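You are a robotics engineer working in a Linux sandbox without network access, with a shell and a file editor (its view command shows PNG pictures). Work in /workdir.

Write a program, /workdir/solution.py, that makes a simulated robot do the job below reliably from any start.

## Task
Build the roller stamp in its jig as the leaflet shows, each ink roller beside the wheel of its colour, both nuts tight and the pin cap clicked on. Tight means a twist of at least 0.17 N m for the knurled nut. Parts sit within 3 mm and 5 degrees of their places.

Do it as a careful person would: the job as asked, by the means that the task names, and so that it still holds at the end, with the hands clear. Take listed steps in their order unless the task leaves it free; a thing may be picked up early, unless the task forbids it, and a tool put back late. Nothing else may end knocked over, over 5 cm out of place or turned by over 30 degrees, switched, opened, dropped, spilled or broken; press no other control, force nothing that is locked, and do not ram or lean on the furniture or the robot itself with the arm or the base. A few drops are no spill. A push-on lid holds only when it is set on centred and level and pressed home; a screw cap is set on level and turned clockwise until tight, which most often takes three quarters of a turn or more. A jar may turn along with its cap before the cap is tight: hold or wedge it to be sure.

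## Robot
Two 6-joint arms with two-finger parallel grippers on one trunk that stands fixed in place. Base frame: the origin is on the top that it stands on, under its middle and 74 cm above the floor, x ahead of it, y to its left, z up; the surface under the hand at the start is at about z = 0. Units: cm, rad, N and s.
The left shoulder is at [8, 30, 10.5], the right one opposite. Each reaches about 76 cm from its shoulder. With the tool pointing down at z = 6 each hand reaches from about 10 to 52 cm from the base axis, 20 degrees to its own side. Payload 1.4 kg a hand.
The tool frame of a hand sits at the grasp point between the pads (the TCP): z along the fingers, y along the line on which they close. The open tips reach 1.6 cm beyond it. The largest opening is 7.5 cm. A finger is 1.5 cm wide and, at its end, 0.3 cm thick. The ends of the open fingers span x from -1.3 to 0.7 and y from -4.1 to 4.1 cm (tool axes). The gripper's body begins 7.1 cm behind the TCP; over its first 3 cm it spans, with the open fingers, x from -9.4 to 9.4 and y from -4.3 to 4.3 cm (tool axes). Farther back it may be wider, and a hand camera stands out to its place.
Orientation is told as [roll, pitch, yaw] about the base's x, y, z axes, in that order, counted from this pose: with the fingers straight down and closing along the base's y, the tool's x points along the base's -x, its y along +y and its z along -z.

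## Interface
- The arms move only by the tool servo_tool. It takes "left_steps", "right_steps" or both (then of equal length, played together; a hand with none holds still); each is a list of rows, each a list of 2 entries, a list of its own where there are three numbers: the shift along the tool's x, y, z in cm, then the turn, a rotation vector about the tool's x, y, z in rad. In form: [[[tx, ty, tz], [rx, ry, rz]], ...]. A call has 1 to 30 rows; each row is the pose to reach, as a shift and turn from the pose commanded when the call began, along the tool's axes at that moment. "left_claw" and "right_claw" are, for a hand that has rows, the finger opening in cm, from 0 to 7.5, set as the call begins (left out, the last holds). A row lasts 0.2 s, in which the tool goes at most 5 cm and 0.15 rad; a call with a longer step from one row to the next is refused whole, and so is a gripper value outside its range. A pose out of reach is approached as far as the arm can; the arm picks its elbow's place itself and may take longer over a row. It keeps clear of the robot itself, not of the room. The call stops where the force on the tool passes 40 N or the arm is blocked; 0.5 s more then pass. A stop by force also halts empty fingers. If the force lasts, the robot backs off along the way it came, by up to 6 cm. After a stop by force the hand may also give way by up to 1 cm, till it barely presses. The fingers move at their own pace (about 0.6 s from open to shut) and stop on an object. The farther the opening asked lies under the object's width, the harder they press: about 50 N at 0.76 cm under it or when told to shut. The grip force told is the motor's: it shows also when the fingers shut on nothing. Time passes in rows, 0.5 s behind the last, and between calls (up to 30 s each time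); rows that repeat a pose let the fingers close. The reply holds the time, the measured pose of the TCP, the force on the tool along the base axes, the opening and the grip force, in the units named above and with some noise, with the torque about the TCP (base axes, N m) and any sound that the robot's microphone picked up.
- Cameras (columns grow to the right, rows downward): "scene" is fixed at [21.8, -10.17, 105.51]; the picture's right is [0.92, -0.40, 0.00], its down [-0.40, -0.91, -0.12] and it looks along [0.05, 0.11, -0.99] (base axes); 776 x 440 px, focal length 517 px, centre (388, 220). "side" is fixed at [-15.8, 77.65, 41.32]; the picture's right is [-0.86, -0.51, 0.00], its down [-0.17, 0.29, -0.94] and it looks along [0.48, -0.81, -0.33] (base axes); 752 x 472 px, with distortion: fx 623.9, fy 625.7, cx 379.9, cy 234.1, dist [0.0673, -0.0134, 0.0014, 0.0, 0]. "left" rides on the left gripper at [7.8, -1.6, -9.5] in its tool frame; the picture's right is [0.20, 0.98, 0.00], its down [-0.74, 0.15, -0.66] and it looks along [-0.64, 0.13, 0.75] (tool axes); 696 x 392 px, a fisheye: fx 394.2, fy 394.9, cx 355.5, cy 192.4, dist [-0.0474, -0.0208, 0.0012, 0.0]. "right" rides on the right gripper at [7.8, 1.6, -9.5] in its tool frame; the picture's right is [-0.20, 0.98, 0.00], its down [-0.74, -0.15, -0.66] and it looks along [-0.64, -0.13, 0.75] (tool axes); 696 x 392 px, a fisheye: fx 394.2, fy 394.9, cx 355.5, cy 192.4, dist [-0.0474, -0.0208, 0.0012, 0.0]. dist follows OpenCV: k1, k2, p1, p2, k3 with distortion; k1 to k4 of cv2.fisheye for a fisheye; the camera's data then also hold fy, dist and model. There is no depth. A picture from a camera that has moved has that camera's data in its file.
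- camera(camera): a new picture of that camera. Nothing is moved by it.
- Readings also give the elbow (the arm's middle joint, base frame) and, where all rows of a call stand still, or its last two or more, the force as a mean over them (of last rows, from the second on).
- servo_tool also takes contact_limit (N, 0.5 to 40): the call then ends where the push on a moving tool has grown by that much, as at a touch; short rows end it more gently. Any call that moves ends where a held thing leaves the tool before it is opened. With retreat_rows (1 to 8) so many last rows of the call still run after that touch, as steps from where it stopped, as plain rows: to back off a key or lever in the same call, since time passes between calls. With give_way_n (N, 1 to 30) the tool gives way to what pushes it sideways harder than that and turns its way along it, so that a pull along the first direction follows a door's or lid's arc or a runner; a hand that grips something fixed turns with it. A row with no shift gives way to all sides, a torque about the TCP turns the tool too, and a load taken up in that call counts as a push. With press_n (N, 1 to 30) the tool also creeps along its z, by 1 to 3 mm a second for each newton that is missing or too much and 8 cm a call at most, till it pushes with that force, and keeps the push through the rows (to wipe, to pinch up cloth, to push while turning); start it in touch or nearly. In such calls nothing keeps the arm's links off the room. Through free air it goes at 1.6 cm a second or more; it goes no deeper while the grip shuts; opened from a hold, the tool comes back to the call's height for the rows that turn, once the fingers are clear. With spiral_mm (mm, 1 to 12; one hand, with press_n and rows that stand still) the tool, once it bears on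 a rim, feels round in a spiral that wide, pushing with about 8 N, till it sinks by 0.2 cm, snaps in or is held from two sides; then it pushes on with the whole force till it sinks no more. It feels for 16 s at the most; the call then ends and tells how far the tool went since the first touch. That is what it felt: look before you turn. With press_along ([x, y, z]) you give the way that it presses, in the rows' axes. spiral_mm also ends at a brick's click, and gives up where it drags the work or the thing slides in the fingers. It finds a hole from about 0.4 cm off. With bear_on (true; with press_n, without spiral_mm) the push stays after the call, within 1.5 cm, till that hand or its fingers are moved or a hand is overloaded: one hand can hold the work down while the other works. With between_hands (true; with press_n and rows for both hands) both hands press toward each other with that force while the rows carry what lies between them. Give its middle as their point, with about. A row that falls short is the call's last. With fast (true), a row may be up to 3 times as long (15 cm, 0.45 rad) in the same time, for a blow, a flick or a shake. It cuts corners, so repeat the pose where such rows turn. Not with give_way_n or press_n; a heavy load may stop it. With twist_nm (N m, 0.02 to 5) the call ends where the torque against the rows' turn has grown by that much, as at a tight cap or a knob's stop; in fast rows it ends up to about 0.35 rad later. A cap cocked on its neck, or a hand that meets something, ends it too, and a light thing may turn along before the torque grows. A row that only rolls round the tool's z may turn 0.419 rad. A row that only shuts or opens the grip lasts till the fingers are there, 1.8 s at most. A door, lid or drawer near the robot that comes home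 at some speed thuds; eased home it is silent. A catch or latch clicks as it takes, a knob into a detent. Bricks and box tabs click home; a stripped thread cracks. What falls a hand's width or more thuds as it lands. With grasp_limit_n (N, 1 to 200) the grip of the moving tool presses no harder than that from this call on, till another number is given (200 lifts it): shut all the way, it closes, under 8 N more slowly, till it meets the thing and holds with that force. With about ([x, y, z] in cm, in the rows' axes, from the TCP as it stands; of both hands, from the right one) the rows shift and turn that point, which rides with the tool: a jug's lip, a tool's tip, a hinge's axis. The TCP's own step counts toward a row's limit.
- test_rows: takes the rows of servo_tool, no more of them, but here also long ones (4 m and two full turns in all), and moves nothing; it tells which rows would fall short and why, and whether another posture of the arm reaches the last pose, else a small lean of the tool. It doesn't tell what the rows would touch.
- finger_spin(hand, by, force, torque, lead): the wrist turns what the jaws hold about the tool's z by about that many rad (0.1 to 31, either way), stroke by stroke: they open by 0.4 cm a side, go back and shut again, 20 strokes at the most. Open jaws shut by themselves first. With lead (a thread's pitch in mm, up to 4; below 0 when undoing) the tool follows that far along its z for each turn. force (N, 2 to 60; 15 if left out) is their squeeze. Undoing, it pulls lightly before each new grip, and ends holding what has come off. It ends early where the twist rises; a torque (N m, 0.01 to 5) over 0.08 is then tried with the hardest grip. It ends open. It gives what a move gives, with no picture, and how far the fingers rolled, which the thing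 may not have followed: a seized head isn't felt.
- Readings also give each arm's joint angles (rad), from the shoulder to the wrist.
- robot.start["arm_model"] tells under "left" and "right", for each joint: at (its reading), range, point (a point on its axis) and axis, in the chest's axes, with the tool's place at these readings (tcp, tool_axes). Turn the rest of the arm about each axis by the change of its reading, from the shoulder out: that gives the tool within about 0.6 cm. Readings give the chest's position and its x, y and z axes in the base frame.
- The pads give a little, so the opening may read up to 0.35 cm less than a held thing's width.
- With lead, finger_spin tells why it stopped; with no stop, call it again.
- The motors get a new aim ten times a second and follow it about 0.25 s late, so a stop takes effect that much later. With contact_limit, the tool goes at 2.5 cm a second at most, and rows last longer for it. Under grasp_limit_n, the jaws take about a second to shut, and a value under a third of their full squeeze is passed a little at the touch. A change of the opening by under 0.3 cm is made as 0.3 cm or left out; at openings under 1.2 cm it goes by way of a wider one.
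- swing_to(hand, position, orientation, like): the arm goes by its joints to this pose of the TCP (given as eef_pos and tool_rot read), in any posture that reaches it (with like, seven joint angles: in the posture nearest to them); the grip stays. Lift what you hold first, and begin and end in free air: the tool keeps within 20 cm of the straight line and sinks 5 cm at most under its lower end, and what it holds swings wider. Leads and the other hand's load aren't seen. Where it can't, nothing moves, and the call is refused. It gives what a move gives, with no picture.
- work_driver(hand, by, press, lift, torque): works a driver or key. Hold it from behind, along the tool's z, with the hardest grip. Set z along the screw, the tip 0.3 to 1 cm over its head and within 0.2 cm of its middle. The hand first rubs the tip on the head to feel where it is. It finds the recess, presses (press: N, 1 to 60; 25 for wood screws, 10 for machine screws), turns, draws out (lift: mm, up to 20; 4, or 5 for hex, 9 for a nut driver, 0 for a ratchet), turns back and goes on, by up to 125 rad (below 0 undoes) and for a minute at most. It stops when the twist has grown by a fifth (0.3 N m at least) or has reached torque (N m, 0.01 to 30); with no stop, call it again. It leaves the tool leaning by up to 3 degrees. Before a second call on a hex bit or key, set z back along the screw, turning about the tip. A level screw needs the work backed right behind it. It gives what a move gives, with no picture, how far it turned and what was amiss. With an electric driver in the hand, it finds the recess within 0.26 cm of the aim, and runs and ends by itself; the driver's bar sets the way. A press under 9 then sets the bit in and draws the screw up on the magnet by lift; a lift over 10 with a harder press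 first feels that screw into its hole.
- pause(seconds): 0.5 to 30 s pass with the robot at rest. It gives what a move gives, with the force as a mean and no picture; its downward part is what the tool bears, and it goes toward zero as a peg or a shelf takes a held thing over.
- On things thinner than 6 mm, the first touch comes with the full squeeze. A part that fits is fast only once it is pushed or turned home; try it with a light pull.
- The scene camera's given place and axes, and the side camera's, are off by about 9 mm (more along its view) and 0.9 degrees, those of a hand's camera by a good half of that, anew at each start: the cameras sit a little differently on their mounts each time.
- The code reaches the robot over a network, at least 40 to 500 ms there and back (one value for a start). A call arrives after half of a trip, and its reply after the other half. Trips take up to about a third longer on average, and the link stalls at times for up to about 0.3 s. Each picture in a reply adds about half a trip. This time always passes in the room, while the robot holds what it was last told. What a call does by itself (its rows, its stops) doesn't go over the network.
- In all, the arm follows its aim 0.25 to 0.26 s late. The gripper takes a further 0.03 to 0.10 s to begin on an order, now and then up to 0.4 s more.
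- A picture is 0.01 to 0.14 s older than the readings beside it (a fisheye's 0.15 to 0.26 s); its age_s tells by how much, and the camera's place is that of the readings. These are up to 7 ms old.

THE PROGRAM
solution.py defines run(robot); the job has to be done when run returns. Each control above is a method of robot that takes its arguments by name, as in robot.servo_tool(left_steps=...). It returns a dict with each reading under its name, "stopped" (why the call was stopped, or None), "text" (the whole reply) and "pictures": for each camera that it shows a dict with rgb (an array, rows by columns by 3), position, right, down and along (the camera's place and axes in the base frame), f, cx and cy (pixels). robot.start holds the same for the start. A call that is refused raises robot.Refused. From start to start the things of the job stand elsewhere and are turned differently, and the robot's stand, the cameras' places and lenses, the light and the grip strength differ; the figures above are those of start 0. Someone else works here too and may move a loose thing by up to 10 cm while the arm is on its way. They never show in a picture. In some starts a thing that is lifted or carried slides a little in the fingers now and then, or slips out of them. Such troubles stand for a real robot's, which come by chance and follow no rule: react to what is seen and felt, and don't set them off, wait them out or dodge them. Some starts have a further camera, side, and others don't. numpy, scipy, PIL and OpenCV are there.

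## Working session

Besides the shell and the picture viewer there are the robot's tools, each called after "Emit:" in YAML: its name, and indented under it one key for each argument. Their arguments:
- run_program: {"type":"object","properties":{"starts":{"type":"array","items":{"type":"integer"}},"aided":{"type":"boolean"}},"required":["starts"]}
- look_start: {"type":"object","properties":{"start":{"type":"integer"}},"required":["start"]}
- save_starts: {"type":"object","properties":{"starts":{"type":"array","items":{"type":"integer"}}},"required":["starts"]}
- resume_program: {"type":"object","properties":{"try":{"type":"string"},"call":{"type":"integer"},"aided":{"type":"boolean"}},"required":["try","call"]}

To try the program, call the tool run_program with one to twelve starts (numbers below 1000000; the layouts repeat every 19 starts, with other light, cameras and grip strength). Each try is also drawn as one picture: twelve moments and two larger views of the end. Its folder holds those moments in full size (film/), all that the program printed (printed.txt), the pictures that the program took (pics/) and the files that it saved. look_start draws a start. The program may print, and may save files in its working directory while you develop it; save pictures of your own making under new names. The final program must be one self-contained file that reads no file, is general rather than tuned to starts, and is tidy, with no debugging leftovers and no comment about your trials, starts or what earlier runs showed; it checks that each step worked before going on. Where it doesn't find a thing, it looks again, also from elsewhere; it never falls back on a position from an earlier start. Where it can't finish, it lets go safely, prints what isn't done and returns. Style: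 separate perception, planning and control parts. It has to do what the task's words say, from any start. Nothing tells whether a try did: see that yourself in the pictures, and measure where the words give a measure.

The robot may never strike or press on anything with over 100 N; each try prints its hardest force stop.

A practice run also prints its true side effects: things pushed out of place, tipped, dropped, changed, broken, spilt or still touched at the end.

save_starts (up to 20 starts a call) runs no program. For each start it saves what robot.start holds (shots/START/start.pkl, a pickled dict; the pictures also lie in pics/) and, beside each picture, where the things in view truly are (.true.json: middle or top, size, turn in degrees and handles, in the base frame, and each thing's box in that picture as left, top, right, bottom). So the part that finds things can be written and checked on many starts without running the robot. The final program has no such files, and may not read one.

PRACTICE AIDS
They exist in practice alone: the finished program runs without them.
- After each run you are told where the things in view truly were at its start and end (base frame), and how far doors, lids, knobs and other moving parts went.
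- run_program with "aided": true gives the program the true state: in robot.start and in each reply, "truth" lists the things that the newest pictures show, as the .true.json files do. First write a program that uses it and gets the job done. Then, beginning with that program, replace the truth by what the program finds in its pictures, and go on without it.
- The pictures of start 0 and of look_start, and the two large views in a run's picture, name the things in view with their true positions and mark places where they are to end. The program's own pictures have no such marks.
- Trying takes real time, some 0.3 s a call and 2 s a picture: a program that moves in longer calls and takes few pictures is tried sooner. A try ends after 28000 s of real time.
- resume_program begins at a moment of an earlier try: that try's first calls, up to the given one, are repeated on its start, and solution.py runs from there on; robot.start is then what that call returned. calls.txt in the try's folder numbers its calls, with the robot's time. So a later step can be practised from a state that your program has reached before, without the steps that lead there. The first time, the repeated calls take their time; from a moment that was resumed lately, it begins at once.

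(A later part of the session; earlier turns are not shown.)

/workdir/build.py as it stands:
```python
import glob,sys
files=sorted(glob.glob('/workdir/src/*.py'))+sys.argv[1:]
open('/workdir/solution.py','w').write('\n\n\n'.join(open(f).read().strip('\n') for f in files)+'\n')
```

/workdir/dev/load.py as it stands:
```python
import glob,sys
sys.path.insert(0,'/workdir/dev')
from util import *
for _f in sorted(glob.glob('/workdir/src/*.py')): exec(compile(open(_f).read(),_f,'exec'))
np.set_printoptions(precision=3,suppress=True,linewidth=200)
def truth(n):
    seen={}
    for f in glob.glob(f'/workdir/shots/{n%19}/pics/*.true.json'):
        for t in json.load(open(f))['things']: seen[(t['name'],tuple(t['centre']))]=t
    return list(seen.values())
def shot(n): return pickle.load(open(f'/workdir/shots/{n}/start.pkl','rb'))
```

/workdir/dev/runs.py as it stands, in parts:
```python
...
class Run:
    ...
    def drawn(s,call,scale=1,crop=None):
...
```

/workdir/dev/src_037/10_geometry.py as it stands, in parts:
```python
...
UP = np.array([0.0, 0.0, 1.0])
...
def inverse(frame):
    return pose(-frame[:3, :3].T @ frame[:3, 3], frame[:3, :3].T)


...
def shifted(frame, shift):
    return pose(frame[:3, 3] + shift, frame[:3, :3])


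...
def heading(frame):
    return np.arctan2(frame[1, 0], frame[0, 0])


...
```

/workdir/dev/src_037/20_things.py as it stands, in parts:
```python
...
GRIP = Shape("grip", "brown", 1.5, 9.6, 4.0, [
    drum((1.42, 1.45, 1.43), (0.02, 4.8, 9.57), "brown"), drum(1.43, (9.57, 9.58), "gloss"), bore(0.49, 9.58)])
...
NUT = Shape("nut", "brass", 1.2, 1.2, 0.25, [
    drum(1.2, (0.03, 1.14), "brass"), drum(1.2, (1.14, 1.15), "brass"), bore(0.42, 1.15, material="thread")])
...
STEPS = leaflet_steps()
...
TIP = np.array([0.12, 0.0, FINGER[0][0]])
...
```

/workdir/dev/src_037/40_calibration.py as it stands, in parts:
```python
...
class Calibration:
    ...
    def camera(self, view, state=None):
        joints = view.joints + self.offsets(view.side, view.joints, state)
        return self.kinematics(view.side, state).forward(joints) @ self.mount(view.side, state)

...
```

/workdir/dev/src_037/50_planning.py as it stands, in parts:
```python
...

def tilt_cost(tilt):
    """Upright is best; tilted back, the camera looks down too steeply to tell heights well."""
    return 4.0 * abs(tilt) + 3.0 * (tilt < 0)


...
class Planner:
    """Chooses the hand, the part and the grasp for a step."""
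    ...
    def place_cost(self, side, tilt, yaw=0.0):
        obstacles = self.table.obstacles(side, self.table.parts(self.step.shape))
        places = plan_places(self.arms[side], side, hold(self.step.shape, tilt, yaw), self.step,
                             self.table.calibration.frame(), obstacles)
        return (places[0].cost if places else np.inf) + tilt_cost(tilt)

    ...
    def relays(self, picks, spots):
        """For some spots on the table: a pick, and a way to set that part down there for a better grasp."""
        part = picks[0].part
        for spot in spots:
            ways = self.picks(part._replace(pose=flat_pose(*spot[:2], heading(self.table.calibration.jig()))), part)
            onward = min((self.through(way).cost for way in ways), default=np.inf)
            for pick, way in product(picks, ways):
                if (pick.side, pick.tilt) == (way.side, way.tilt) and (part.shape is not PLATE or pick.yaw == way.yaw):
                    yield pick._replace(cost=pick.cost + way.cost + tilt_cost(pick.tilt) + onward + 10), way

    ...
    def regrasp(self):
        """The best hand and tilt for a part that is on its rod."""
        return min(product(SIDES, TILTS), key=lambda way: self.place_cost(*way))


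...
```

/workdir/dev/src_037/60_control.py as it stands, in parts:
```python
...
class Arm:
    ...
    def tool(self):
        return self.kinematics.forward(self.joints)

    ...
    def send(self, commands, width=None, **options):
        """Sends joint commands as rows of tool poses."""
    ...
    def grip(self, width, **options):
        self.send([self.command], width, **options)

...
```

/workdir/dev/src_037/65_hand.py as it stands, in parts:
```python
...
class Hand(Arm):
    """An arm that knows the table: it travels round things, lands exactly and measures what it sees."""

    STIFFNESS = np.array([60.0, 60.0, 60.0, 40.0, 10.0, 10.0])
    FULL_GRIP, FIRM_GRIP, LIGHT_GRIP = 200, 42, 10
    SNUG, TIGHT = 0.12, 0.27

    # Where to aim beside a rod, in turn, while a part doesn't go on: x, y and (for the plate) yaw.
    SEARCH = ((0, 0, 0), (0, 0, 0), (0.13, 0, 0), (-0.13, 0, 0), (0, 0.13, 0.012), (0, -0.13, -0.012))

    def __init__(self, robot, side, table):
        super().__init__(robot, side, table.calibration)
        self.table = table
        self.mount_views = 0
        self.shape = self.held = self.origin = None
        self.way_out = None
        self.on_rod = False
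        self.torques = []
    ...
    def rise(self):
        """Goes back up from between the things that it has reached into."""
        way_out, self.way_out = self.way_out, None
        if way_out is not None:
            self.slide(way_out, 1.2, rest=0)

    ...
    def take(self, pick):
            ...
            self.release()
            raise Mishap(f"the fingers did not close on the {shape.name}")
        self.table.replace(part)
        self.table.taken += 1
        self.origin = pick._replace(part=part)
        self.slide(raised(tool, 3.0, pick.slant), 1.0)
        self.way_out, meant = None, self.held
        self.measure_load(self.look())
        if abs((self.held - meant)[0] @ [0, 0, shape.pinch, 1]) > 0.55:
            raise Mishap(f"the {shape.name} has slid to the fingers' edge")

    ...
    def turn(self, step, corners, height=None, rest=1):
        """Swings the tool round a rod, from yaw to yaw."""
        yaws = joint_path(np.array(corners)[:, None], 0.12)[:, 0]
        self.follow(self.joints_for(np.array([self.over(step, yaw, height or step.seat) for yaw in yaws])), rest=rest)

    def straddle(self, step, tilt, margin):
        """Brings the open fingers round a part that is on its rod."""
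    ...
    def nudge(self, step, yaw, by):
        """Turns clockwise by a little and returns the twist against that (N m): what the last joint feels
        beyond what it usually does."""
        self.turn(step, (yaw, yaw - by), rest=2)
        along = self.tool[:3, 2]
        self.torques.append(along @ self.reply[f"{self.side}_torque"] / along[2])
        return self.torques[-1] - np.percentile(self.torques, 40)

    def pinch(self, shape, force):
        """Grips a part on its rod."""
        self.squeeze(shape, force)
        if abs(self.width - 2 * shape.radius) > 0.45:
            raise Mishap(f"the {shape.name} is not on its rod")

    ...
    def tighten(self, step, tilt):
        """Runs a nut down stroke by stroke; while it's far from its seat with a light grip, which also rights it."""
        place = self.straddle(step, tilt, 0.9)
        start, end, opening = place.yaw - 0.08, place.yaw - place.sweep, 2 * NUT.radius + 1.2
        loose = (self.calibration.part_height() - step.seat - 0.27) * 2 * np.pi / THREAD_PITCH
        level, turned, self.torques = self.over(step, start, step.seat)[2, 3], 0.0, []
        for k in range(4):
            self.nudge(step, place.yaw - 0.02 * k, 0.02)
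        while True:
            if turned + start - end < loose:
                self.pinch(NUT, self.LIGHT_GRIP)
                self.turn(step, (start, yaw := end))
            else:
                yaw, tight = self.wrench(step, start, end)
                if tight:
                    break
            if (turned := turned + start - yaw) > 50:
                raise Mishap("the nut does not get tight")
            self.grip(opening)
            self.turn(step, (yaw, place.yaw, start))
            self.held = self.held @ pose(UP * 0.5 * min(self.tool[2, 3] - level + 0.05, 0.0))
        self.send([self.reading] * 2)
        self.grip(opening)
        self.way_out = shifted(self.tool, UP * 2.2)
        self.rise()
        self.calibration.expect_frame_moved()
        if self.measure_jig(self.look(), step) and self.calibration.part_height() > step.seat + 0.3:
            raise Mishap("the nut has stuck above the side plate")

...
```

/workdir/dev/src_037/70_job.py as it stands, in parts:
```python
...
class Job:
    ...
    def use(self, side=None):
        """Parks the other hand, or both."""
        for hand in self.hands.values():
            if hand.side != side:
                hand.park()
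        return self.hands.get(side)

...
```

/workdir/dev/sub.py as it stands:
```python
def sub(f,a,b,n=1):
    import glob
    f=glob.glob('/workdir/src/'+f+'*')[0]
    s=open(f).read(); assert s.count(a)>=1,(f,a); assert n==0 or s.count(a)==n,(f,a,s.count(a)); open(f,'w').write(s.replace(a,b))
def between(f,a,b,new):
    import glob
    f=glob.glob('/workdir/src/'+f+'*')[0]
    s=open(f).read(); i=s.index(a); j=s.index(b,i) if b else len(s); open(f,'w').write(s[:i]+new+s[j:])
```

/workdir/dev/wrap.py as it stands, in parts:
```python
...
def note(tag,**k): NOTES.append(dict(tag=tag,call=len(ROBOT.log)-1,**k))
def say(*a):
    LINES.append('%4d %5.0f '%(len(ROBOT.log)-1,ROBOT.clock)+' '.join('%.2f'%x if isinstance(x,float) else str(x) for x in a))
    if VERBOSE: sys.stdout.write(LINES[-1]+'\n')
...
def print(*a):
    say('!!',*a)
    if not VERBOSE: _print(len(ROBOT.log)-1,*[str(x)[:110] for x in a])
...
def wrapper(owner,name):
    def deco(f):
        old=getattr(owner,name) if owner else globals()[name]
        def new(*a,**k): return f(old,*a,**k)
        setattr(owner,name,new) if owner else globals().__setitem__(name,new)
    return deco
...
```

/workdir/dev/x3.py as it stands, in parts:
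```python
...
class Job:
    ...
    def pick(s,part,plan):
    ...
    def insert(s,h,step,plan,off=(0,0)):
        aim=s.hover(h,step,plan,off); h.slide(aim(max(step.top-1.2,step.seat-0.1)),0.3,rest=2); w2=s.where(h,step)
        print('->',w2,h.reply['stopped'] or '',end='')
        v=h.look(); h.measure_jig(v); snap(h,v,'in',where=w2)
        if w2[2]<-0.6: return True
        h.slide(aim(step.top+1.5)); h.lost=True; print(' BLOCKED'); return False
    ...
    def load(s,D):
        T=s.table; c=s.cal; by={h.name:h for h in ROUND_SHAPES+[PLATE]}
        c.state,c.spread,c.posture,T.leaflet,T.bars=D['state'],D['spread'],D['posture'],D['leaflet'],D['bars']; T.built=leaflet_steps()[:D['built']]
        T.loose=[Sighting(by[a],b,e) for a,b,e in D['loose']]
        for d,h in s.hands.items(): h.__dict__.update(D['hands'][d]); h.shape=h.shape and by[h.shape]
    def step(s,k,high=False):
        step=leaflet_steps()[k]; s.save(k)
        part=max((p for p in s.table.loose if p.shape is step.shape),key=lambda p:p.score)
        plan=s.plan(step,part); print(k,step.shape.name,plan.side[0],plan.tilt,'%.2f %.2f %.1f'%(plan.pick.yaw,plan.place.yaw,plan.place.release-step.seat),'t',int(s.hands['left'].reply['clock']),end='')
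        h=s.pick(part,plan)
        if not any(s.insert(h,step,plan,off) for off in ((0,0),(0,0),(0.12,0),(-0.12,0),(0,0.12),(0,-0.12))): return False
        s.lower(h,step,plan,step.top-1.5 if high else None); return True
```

View /workdir/runs/037_start37/film.png

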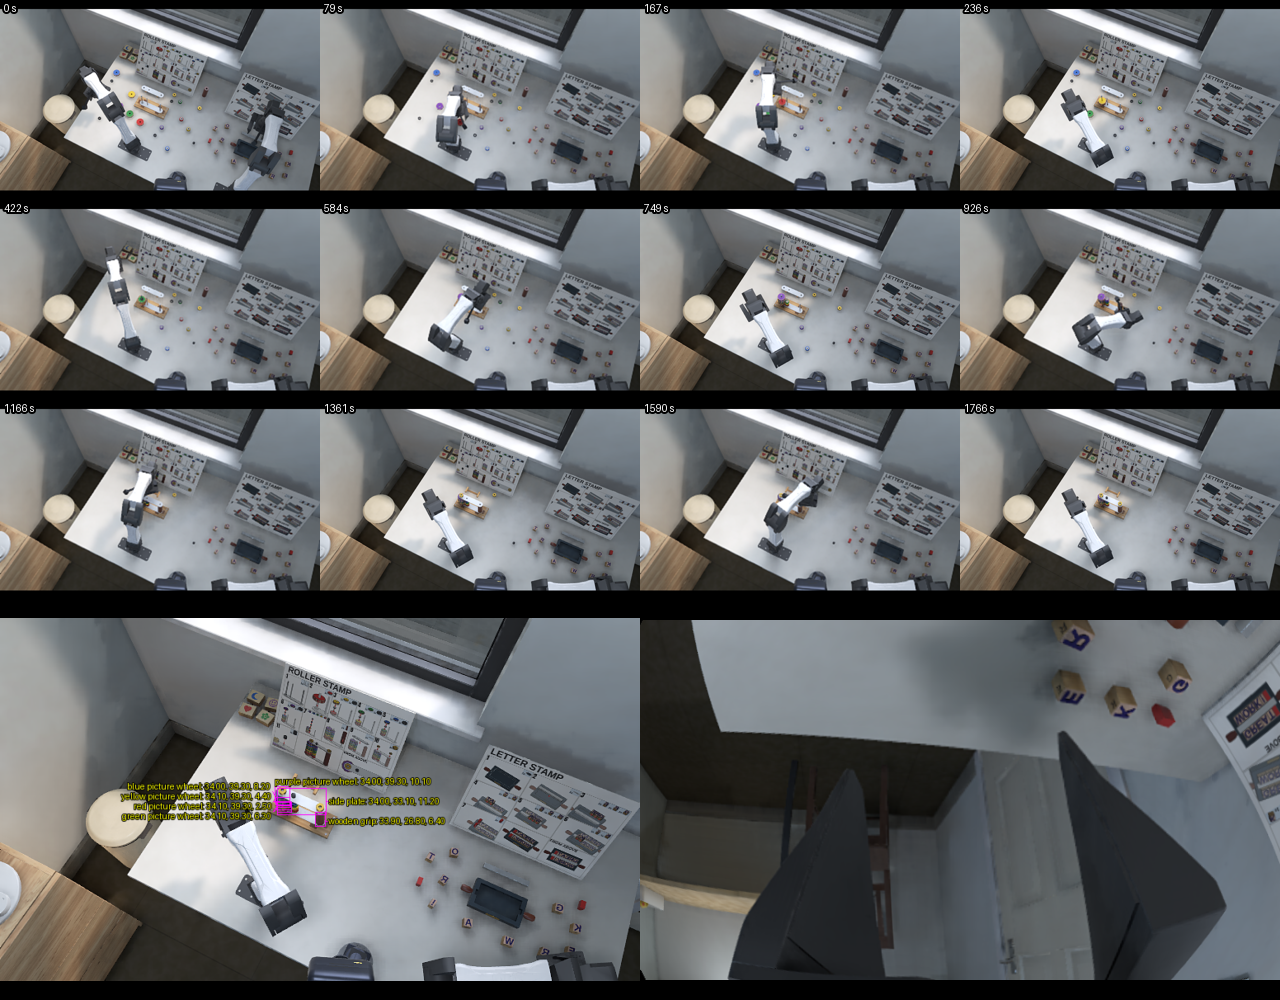

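```bash
cd /workdir; python - <<'E'
import sys; sys.path.insert(0,'/workdir/dev')
from runs import *
R=Run('037_start37'); ims=[R.drawn(c) for c in (951,962)]+[R.drawn(933,4,(345,110,49))[:392,:392],R.drawn(770,4,(345,110,49))[:392,:392]]
top=np.hstack(ims[:2]); bot=np.zeros_like(top); bot[:,:784]=np.hstack(ims[2:]); cv2.imwrite('/tmp/a.png',np.vstack([top,bot])[:,:,::-1])
E
```

```text
(no output)
```

View /tmp/a.png

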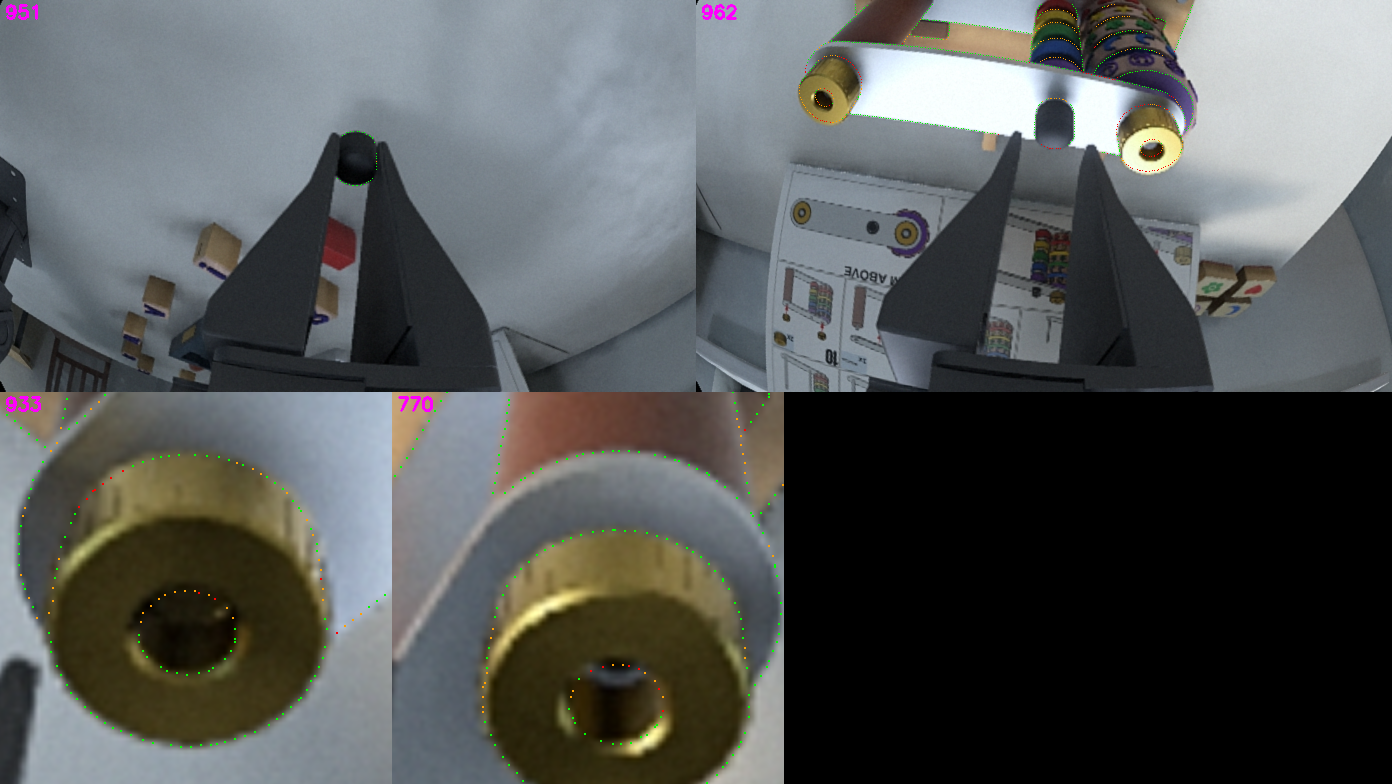

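```bash
cd /workdir; grep -H "STOP\|heard" runs/0[23]*/lines.txt | grep -v snap | cut -c6-170 | head -20; echo; python - <<'E'
import glob,re,numpy as np
for f in sorted(glob.glob('/workdir/runs/0[23]*/lines.txt')):
    if int(f.split('/')[-2][:3]) not in (28,34,37): continue
    name='';out=[]
    for l in open(f):
        if ' take ' in l and 'tilt' in l: name=l.split('take ')[1].split(' tilt')[0]+' t'+l.split('tilt ')[1].split()[0]; k=0
        m=re.search(r'held shift \[(.*?)\] turn \[(.*?)\] w (\S+)',l)
        if m:
            s=np.array(m.group(1).split(),float); t=np.array(m.group(2).split(),float); k+=1
            if np.linalg.norm(s)>0.5 or abs(t).max()>0.06 or (k>1 and np.linalg.norm(s)>0.25): out.append('%s #%d %s %.2f w%s'%(name,k,s[[0,2]],t[1],m.group(3)))
    if out: print(f.split('/')[-2],*out,sep='; ')
E
```

```text
023_start3/lines.txt: 111  1472 STOP stopped in row 21 (right hand): the held thing left the tool; the commanded pose is now the measured one
023_start3/lines.txt: 113  1478 heard thud
026_start3/lines.txt:  67  1464 STOP stopped in row 18 (right hand): the torque grew by the amount asked; the commanded pose is now the measured one
027_start3/lines.txt:  67  1462 STOP stopped in row 8 (right hand): the torque grew by the amount asked; the commanded pose is now the measured one
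027_start3/lines.txt:  74  1478 STOP stopped in row 2 (right hand): the torque grew by the amount asked; the commanded pose is now the measured one
028_start0/lines.txt: 667  1503 STOP stopped in row 17 (right hand): the torque grew by the amount asked; the commanded pose is now the measured one
028_start1/lines.txt: 642  1470 STOP stopped in row 23 (left hand): the torque grew by the amount asked; the commanded pose is now the measured one
028_start1/lines.txt: 750  1753 STOP stopped in row 7 (right hand): the torque grew by the amount asked; the commanded pose is now the measured one
028_start1/lines.txt: 752  1759 heard thud
028_start1/lines.txt: 752  1759 STOP stopped in row 10 (right hand): the held thing left the tool; the commanded pose is now the measured one
028_start11/lines.txt: 614  1471 STOP stopped in row 21 (left hand): the held thing left the tool; the commanded pose is now the measured one
028_start12/lines.txt: 629  1397 STOP stopped in row 22 (left hand): the torque grew by the amount asked; the commanded pose is now the measured one
028_start12/lines.txt: 732  1679 STOP stopped in row 15 (right hand): the torque grew by the amount asked; the commanded pose is now the measured one
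028_start12/lines.txt: 734  1682 STOP stopped in row 4 (right hand): the torque grew by the amount asked; the commanded pose is now the measured one
028_start2/lines.txt: 539  1110 STOP stopped in row 23 (left hand): the torque grew by the amount asked; the commanded pose is now the measured one
028_start2/lines.txt: 544  1122 STOP stopped in row 4 (left hand): the torque grew by the amount asked; the commanded pose is now the measured one
028_start2/lines.txt: 649  1389 STOP stopped in row 19 (right hand): the torque grew by the amount asked; the commanded pose is now the measured one
028_start2/lines.txt: 655  1401 STOP stopped in row 3 (right hand): the torque grew by the amount asked; the commanded pose is now the measured one
028_start4/lines.txt: 716  1568 STOP stopped in row 5 (left hand): the torque grew by the amount asked; the commanded pose is now the measured one
028_start4/lines.txt: 832  1876 STOP stopped in row 11 (right hand): the torque grew by the amount asked; the commanded pose is now the measured one

028_start0; pin cap left t0.60 #2 [0.54 0.79] 0.00 w1.29
028_start12; spacer left t0.00 #3 [0.26 0.03] -0.01 w1.77
028_start2; yellow roller right t0.60 #1 [ 0.16 -0.01] 0.07 w2.29
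028_start4; red roller right t0.60 #1 [ 0.26 -0.11] 0.08 w2.26
028_start7; yellow roller right t0.60 #1 [ 0.23 -0.15] 0.07 w2.30
037_start19; spacer left t0.20 #2 [-0.15  0.25] 0.03 w2.02
037_start20; yellow roller right t0.60 #1 [ 0.24 -0.11] 0.07 w2.34
037_start24; grip right t0.45 #1 [ 0.41 -0.29] 0.01 w2.76; grip right t0.60 #1 [1.33 1.72] -0.02 w2.78
037_start30; blue wheel left t0.00 #2 [0.05 0.36] 0.01 w4.61; nut left t0.32 #1 [0.2  0.51] -0.02 w2.32
037_start35; yellow roller right t0.60 #1 [0.06 0.  ] 0.07 w2.34
037_start36; spacer left t0.10 #1 [0.65 0.15] -0.01 w1.81; green roller right t0.60 #1 [ 0.26 -0.21] 0.07 w2.29
```

```bash
cd /workdir; python - <<'E'
import sys; sys.path.insert(0,'dev')
from sub import *
sub('65','''    SEARCH = ((0, 0, 0), (0, 0, 0), (0.13, 0, 0), (-0.13, 0, 0), (0, 0.13, 0.012), (0, -0.13, -0.012))
''','''    SEARCH = ((0, 0, 0), (0, 0, 0), (-0.13, 0, 0), (0.13, 0, 0), (0, 0.13, 0.012), (0, -0.13, -0.012),
              (-0.3, 0, 0), (0.3, 0, 0), (-0.15, 0.26, 0), (-0.15, -0.26, 0), (0.15, 0.26, 0), (0.15, -0.26, 0))
''')
sub('65','''        if abs((self.held - meant)[0] @ [0, 0, shape.pinch, 1]) > 0.55:''','''        if np.linalg.norm(((inverse(self.held) - inverse(meant)) @ [*TIP, 1])[:2]) > 0.55:''')
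sub('65','step.seat + 0.3:','step.seat + 0.42:')
between('50','def tilt_cost','Pick = ','''def tilt_cost(shape, tilt):
    """Upright is best. Tilted back, the camera looks down too steeply to tell heights well;
    tilted far forward, it doesn't see the top of the tall grip."""
    return 4.0 * abs(tilt) + 3.0 * (tilt < 0) + 4.0 * (shape is GRIP and tilt > 0.4)


''')
sub('50','+ tilt_cost(tilt)','+ tilt_cost(self.step.shape, tilt)')
sub('50','tilt_cost(pick.tilt)','tilt_cost(part.shape, pick.tilt)')
E
cat > dev/e_nut.py <<'E'
def nut_truth(h):
    r=ROBOT.camera(camera=h.side); tr=r.get('truth') or []
    if isinstance(tr,dict): tr=[t for v in tr.values() for t in (v if isinstance(v,list) else [v])]
    tr=[t for t in tr if isinstance(t,dict) and 'nut' in str(t.get('name'))]
    key=lambda t:np.linalg.norm(np.array(t.get('centre',t.get('middle')))-h.tool[:3,3])
    return min(tr,key=key) if tr else str(r.get('truth'))[:150]
@wrapper(Hand,'nudge')
def _(old,s,step,yaw,by):
    r=old(s,step,yaw,by)
    try:
        if s.width<3:
            t=nut_truth(s); note('nut',twist=r,raw=s.torques[-1],yaw=yaw-by,hand=heading(s.tool),truth=t,w=s.width,force=s.reply[s.side+'_force'],by=by,y=step.y,side=s.side)
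    except Exception: say(traceback.format_exc()[-200:])
    return r
def undo(job,step):
    side,tilt=Planner(job.table,step).regrasp(); s=job.use(side)
    place=s.straddle(step,tilt,0.9); yaw=place.yaw-0.6*place.sweep; s.turn(step,(place.yaw,yaw-0.1,yaw)); s.torques=[]
    for k in range(5): s.nudge(step,yaw,-0.02); yaw+=0.02
    note('base',raw=list(s.torques)); s.pinch(NUT,s.FULL_GRIP)
    for k in range(22): s.nudge(step,yaw,-0.03); yaw+=0.03
    s.send([s.reading]*2); s.grip(3.6); s.way_out=shifted(s.tool,UP*2.2); s.rise()
@wrapper(Job,'tasks')
def _(old,s): return old(s)+[('undo',partial(undo,s,st)) for st in STEPS if st.shape is NUT]
E
python build.py dev/wrap.py dev/e_nut.py; python -c "
import json; print(json.load(open('shots/8/pics/000_scene.true.json'))[0])"; python dev/test_plan.py 5
```

```text
5 [34.  3.] J[4, 4] L[6, 6]: l0:2 l0:2 l0:2 l0:1 l0:1 l0:1 l0:1 r4:2 l0:1 l2:3 r6:3 r6:3 l2:2 r4:2 r4:6 l2:1 l6:6(l2 2.6) r3:5(r3 2.4) r-6:9(l3 0.0) 48s
Traceback (most recent call last):
  File "<string>", line 2, in <module>
    import json; print(json.load(open('shots/8/pics/000_scene.true.json'))[0])
                       ~~~~~~~~~~~~~~~~~~~~~~~~~~~~~~~~~~~~~~~~~~~~~~~~~~~^^^
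KeyError: 0
```

```bash
cd /workdir; cat dev/e_nut.py; cat dev/wrap.py; cat build.py; ls runs | tail -30
```

```text
def nut_truth(h):
    r=ROBOT.camera(camera=h.side); tr=r.get('truth') or []
    if isinstance(tr,dict): tr=[t for v in tr.values() for t in (v if isinstance(v,list) else [v])]
    tr=[t for t in tr if isinstance(t,dict) and 'nut' in str(t.get('name'))]
    key=lambda t:np.linalg.norm(np.array(t.get('centre',t.get('middle')))-h.tool[:3,3])
    return min(tr,key=key) if tr else str(r.get('truth'))[:150]
@wrapper(Hand,'nudge')
def _(old,s,step,yaw,by):
    r=old(s,step,yaw,by)
    try:
        if s.width<3:
            t=nut_truth(s); note('nut',twist=r,raw=s.torques[-1],yaw=yaw-by,hand=heading(s.tool),truth=t,w=s.width,force=s.reply[s.side+'_force'],by=by,y=step.y,side=s.side)
    except Exception: say(traceback.format_exc()[-200:])
    return r
def undo(job,step):
    side,tilt=Planner(job.table,step).regrasp(); s=job.use(side)
    place=s.straddle(step,tilt,0.9); yaw=place.yaw-0.6*place.sweep; s.turn(step,(place.yaw,yaw-0.1,yaw)); s.torques=[]
    for k in range(5): s.nudge(step,yaw,-0.02); yaw+=0.02
    note('base',raw=list(s.torques)); s.pinch(NUT,s.FULL_GRIP)
    for k in range(22): s.nudge(step,yaw,-0.03); yaw+=0.03
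    s.send([s.reading]*2); s.grip(3.6); s.way_out=shifted(s.tool,UP*2.2); s.rise()
@wrapper(Job,'tasks')
def _(old,s): return old(s)+[('undo',partial(undo,s,st)) for st in STEPS if st.shape is NUT]
import pickle, time, sys, traceback, base64
np.set_printoptions(precision=2,suppress=True,linewidth=200)
BY={st.shape.name:st.shape for st in STEPS}
RESUME=globals().get('RESUME'); VERBOSE=globals().get('VERBOSE',False)
class Logged:
    def __init__(s,robot): s._r=robot; s.Refused=robot.Refused; s.start=robot.start; s.log=[('start',{},s._slim(robot.start))]; s.clock=0
    def _slim(s,r):
        r=dict(r); r['pictures']={c:{k:v for k,v in p.items() if k!='rgb'} for c,p in (r.get('pictures') or {}).items()}; return r
    def __getattr__(s,name):
        def call(**a):
            try: r=getattr(s._r,name)(**a)
            except s.Refused as e: s.log.append((name,a,{'refused':str(e)})); raise
            s.log.append((name,a,s._slim(r))); s.clock=r.get('clock',s.clock)
            if r.get('heard'): say('heard',r['heard'])
            if r.get('stopped'): say('STOP',r['stopped'])
            return r
        return call
NOTES=[]; LINES=[]
def note(tag,**k): NOTES.append(dict(tag=tag,call=len(ROBOT.log)-1,**k))
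def say(*a):
    LINES.append('%4d %5.0f '%(len(ROBOT.log)-1,ROBOT.clock)+' '.join('%.2f'%x if isinstance(x,float) else str(x) for x in a))
    if VERBOSE: sys.stdout.write(LINES[-1]+'\n')
_print=print
def print(*a):
    say('!!',*a)
    if not VERBOSE: _print(len(ROBOT.log)-1,*[str(x)[:110] for x in a])
def freeze(x):
    if isinstance(x,Shape): return ('__shape',x.name)
    if isinstance(x,tuple) and hasattr(x,'_fields'): return ('__nt',type(x).__name__,[freeze(y) for y in x])
    if isinstance(x,list): return [freeze(y) for y in x]
    if isinstance(x,dict): return {k:freeze(v) for k,v in x.items() if k not in ('robot','table','calibration','nominal','hands','reply','parked')}
    return x.copy() if isinstance(x,np.ndarray) else x
def thaw(x):
    if isinstance(x,tuple) and len(x) and isinstance(x[0],str) and x[0]=='__shape': return BY[x[1]]
    if isinstance(x,tuple) and len(x) and isinstance(x[0],str) and x[0]=='__nt': return globals()[x[1]](*[thaw(y) for y in x[2]])
    if isinstance(x,list): return [thaw(y) for y in x]
    if isinstance(x,dict): return {k:thaw(v) for k,v in x.items()}
    return x.copy() if isinstance(x,np.ndarray) else x
def parts_of(job): return [job,job.table,job.calibration,*job.hands.values()]
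def wrapper(owner,name):
    def deco(f):
        old=getattr(owner,name) if owner else globals()[name]
        def new(*a,**k): return f(old,*a,**k)
        setattr(owner,name,new) if owner else globals().__setitem__(name,new)
    return deco
@wrapper(Job,'__init__')
def _(old,s,robot):
    global JOB
    JOB=s; s.index=0
    if RESUME: robot.start=RESUME['start']
    old(s,robot)
    if RESUME:
        for o,d in zip(parts_of(s),RESUME['state']): o.__dict__.update(thaw(d))
        c=s.calibration
        if len(c.state)==75: c.state=np.insert(c.state,9,0); c.spread=np.insert(np.insert(c.spread,9,0,0),9,0,1)
@wrapper(Job,'tasks')
def _(old,s): return old(s)[s.index:globals().get('UNTIL')]
@wrapper(Job,'attempt')
def _(old,s,name,task,recover):
    if 'withdraw' in name: return old(s,name,task,recover)
    def noted():
        note('check',index=s.index,data=dict(start=ROBOT.start,state=[freeze(o.__dict__) for o in parts_of(s)])); say('==',s.index,name); task()
    r=old(s,name,noted,recover); s.index+=1; return r
@wrapper(None,'fit_outline')
def _(old,view,bodies,placing,size,fixed=()):
    fit=old(view,bodies,placing,size,fixed); kind=sys._getframe(2).f_code.co_name
    if kind=='spy': return fit
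    if kind=='attempt': kind='fit_load'
    if kind=='match': kind=sys._getframe(3).f_code.co_name
    if kind!='find_plate':
        e=visible_edges(view.camera,[x for b,f in zip(bodies,placing(fit.x)) for x in moved(b,f)]+list(fixed),2.5); f,seen=find_edges(view,e,2.5) if len(e.points) else ([],[])
        note('fit',kind=kind,pixels=np.float16(e.pixels),found=np.float16(f),seen=np.array(seen),support=fit.support,count=fit.count,x=fit.x)
        say('   ',kind.split('_')[1],'%.2f/%d x2 %.0f'%(fit.support,fit.count,fit.x@fit.x),'LOW' if fit.support<0.65 else '')
    return fit
@wrapper(None,'presence')
def _(old,*a): r=old(*a); say('    presence',r and float(r)); return r
@wrapper(Table,'survey')
def _(old,s,view,solids):
    r=old(s,view,solids); note('survey',seen=freeze(r),pose=view.pose.copy())
    if not hasattr(view,'side') and len(s.built)>0:
        for p in r:
            if p.score>0.75 and all(apart(p.pose,q.pose)>1.5 for q in LAST): say('NEW',p.shape.name,p.pose[:2,3],p.score)
    if not hasattr(view,'side'): LAST[:]=s.loose
    else: say('    near',*['%s(%.1f,%.1f)%.0f'%(p.shape.name[:8],*p.pose[:2,3],100*p.score) for p in r[:5]])
    return r
LAST=[]
@wrapper(Hand,'take')
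def _(old,s,pick):
    say('take',pick.part.shape.name,pick.side,'tilt',pick.tilt,'yaw',float(pick.yaw),pick.part.pose[:2,3],'score',float(pick.part.score),'cost',float(pick.cost)); return old(s,pick)
@wrapper(Hand,'measure_load')
def _(old,s,view):
    h=s.held.copy(); old(s,view); d=s.held@inverse(h); say('    held shift',(s.held-h)[:3,3],'turn',rot_log(d[:3,:3]),'w',float(s.width))
@wrapper(Hand,'slide')
def _(old,s,tool,*a,**k):
    old(s,tool,*a,**k)
    if k.get('rest')!=0: say('    slide',sys._getframe(2).f_code.co_name,'err',(s.tool-tool)[:3,3],'z',float(s.tool[2,3]))
@wrapper(Hand,'land')
def _(old,s,tool,*a,**k):
    try: old(s,tool,*a,**k)
    finally:
        e=np.linalg.norm((s.tool-tool)[:3,3])
        if e>0.5: say('    land',sys._getframe(2).f_code.co_name,'err',(s.tool-tool)[:3,3])
@wrapper(Hand,'measure_jig')
def _(old,s,view,step=None):
    r=old(s,view,step)
    if step and r and step.shape in (NUT,CAP,PLATE): say('    height',float(s.calibration.state[9]-step.seat))
    return r
@wrapper(Hand,'hover')
def _(old,s,step,place,beside):
    old(s,step,place,beside); say('    hover',s.load_offset(step),'beside',beside,'release',float(place.release-step.seat))
@wrapper(Hand,'nudge')
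def _(old,s,*a): r=old(s,*a); say('    nudge',float(r),'w',float(s.width)); return r
@wrapper(Hand,'set_down')
def _(old,s,way): say('set_down',way.part.pose[:2,3]); old(s,way)
_run=run
def run(robot):
    global ROBOT
    ROBOT=Logged(robot)
    try: _run(ROBOT)
    except Exception: print(traceback.format_exc()[-110:]); say(traceback.format_exc()[-600:])
    finally:
        if not VERBOSE: pickle.dump((ROBOT.log,NOTES),open('log.pkl','wb')); open('lines.txt','w').write('\n'.join(LINES)+'\n')
import glob,sys
files=sorted(glob.glob('/workdir/src/*.py'))+sys.argv[1:]
open('/workdir/solution.py','w').write('\n\n\n'.join(open(f).read().strip('\n') for f in files)+'\n')
028_start5
028_start6
028_start7
028_start9
029_start11
030_start1
031_start4
032_start4
033_start4
034_start14
034_start16
034_start17
034_start18
035_start8
036_start27
036_start46
036_start65
036_start8
037_start19
037_start20
037_start22
037_start24
037_start29
037_start30
037_start32
037_start34
037_start35
037_start36
037_start37
037_start84
```

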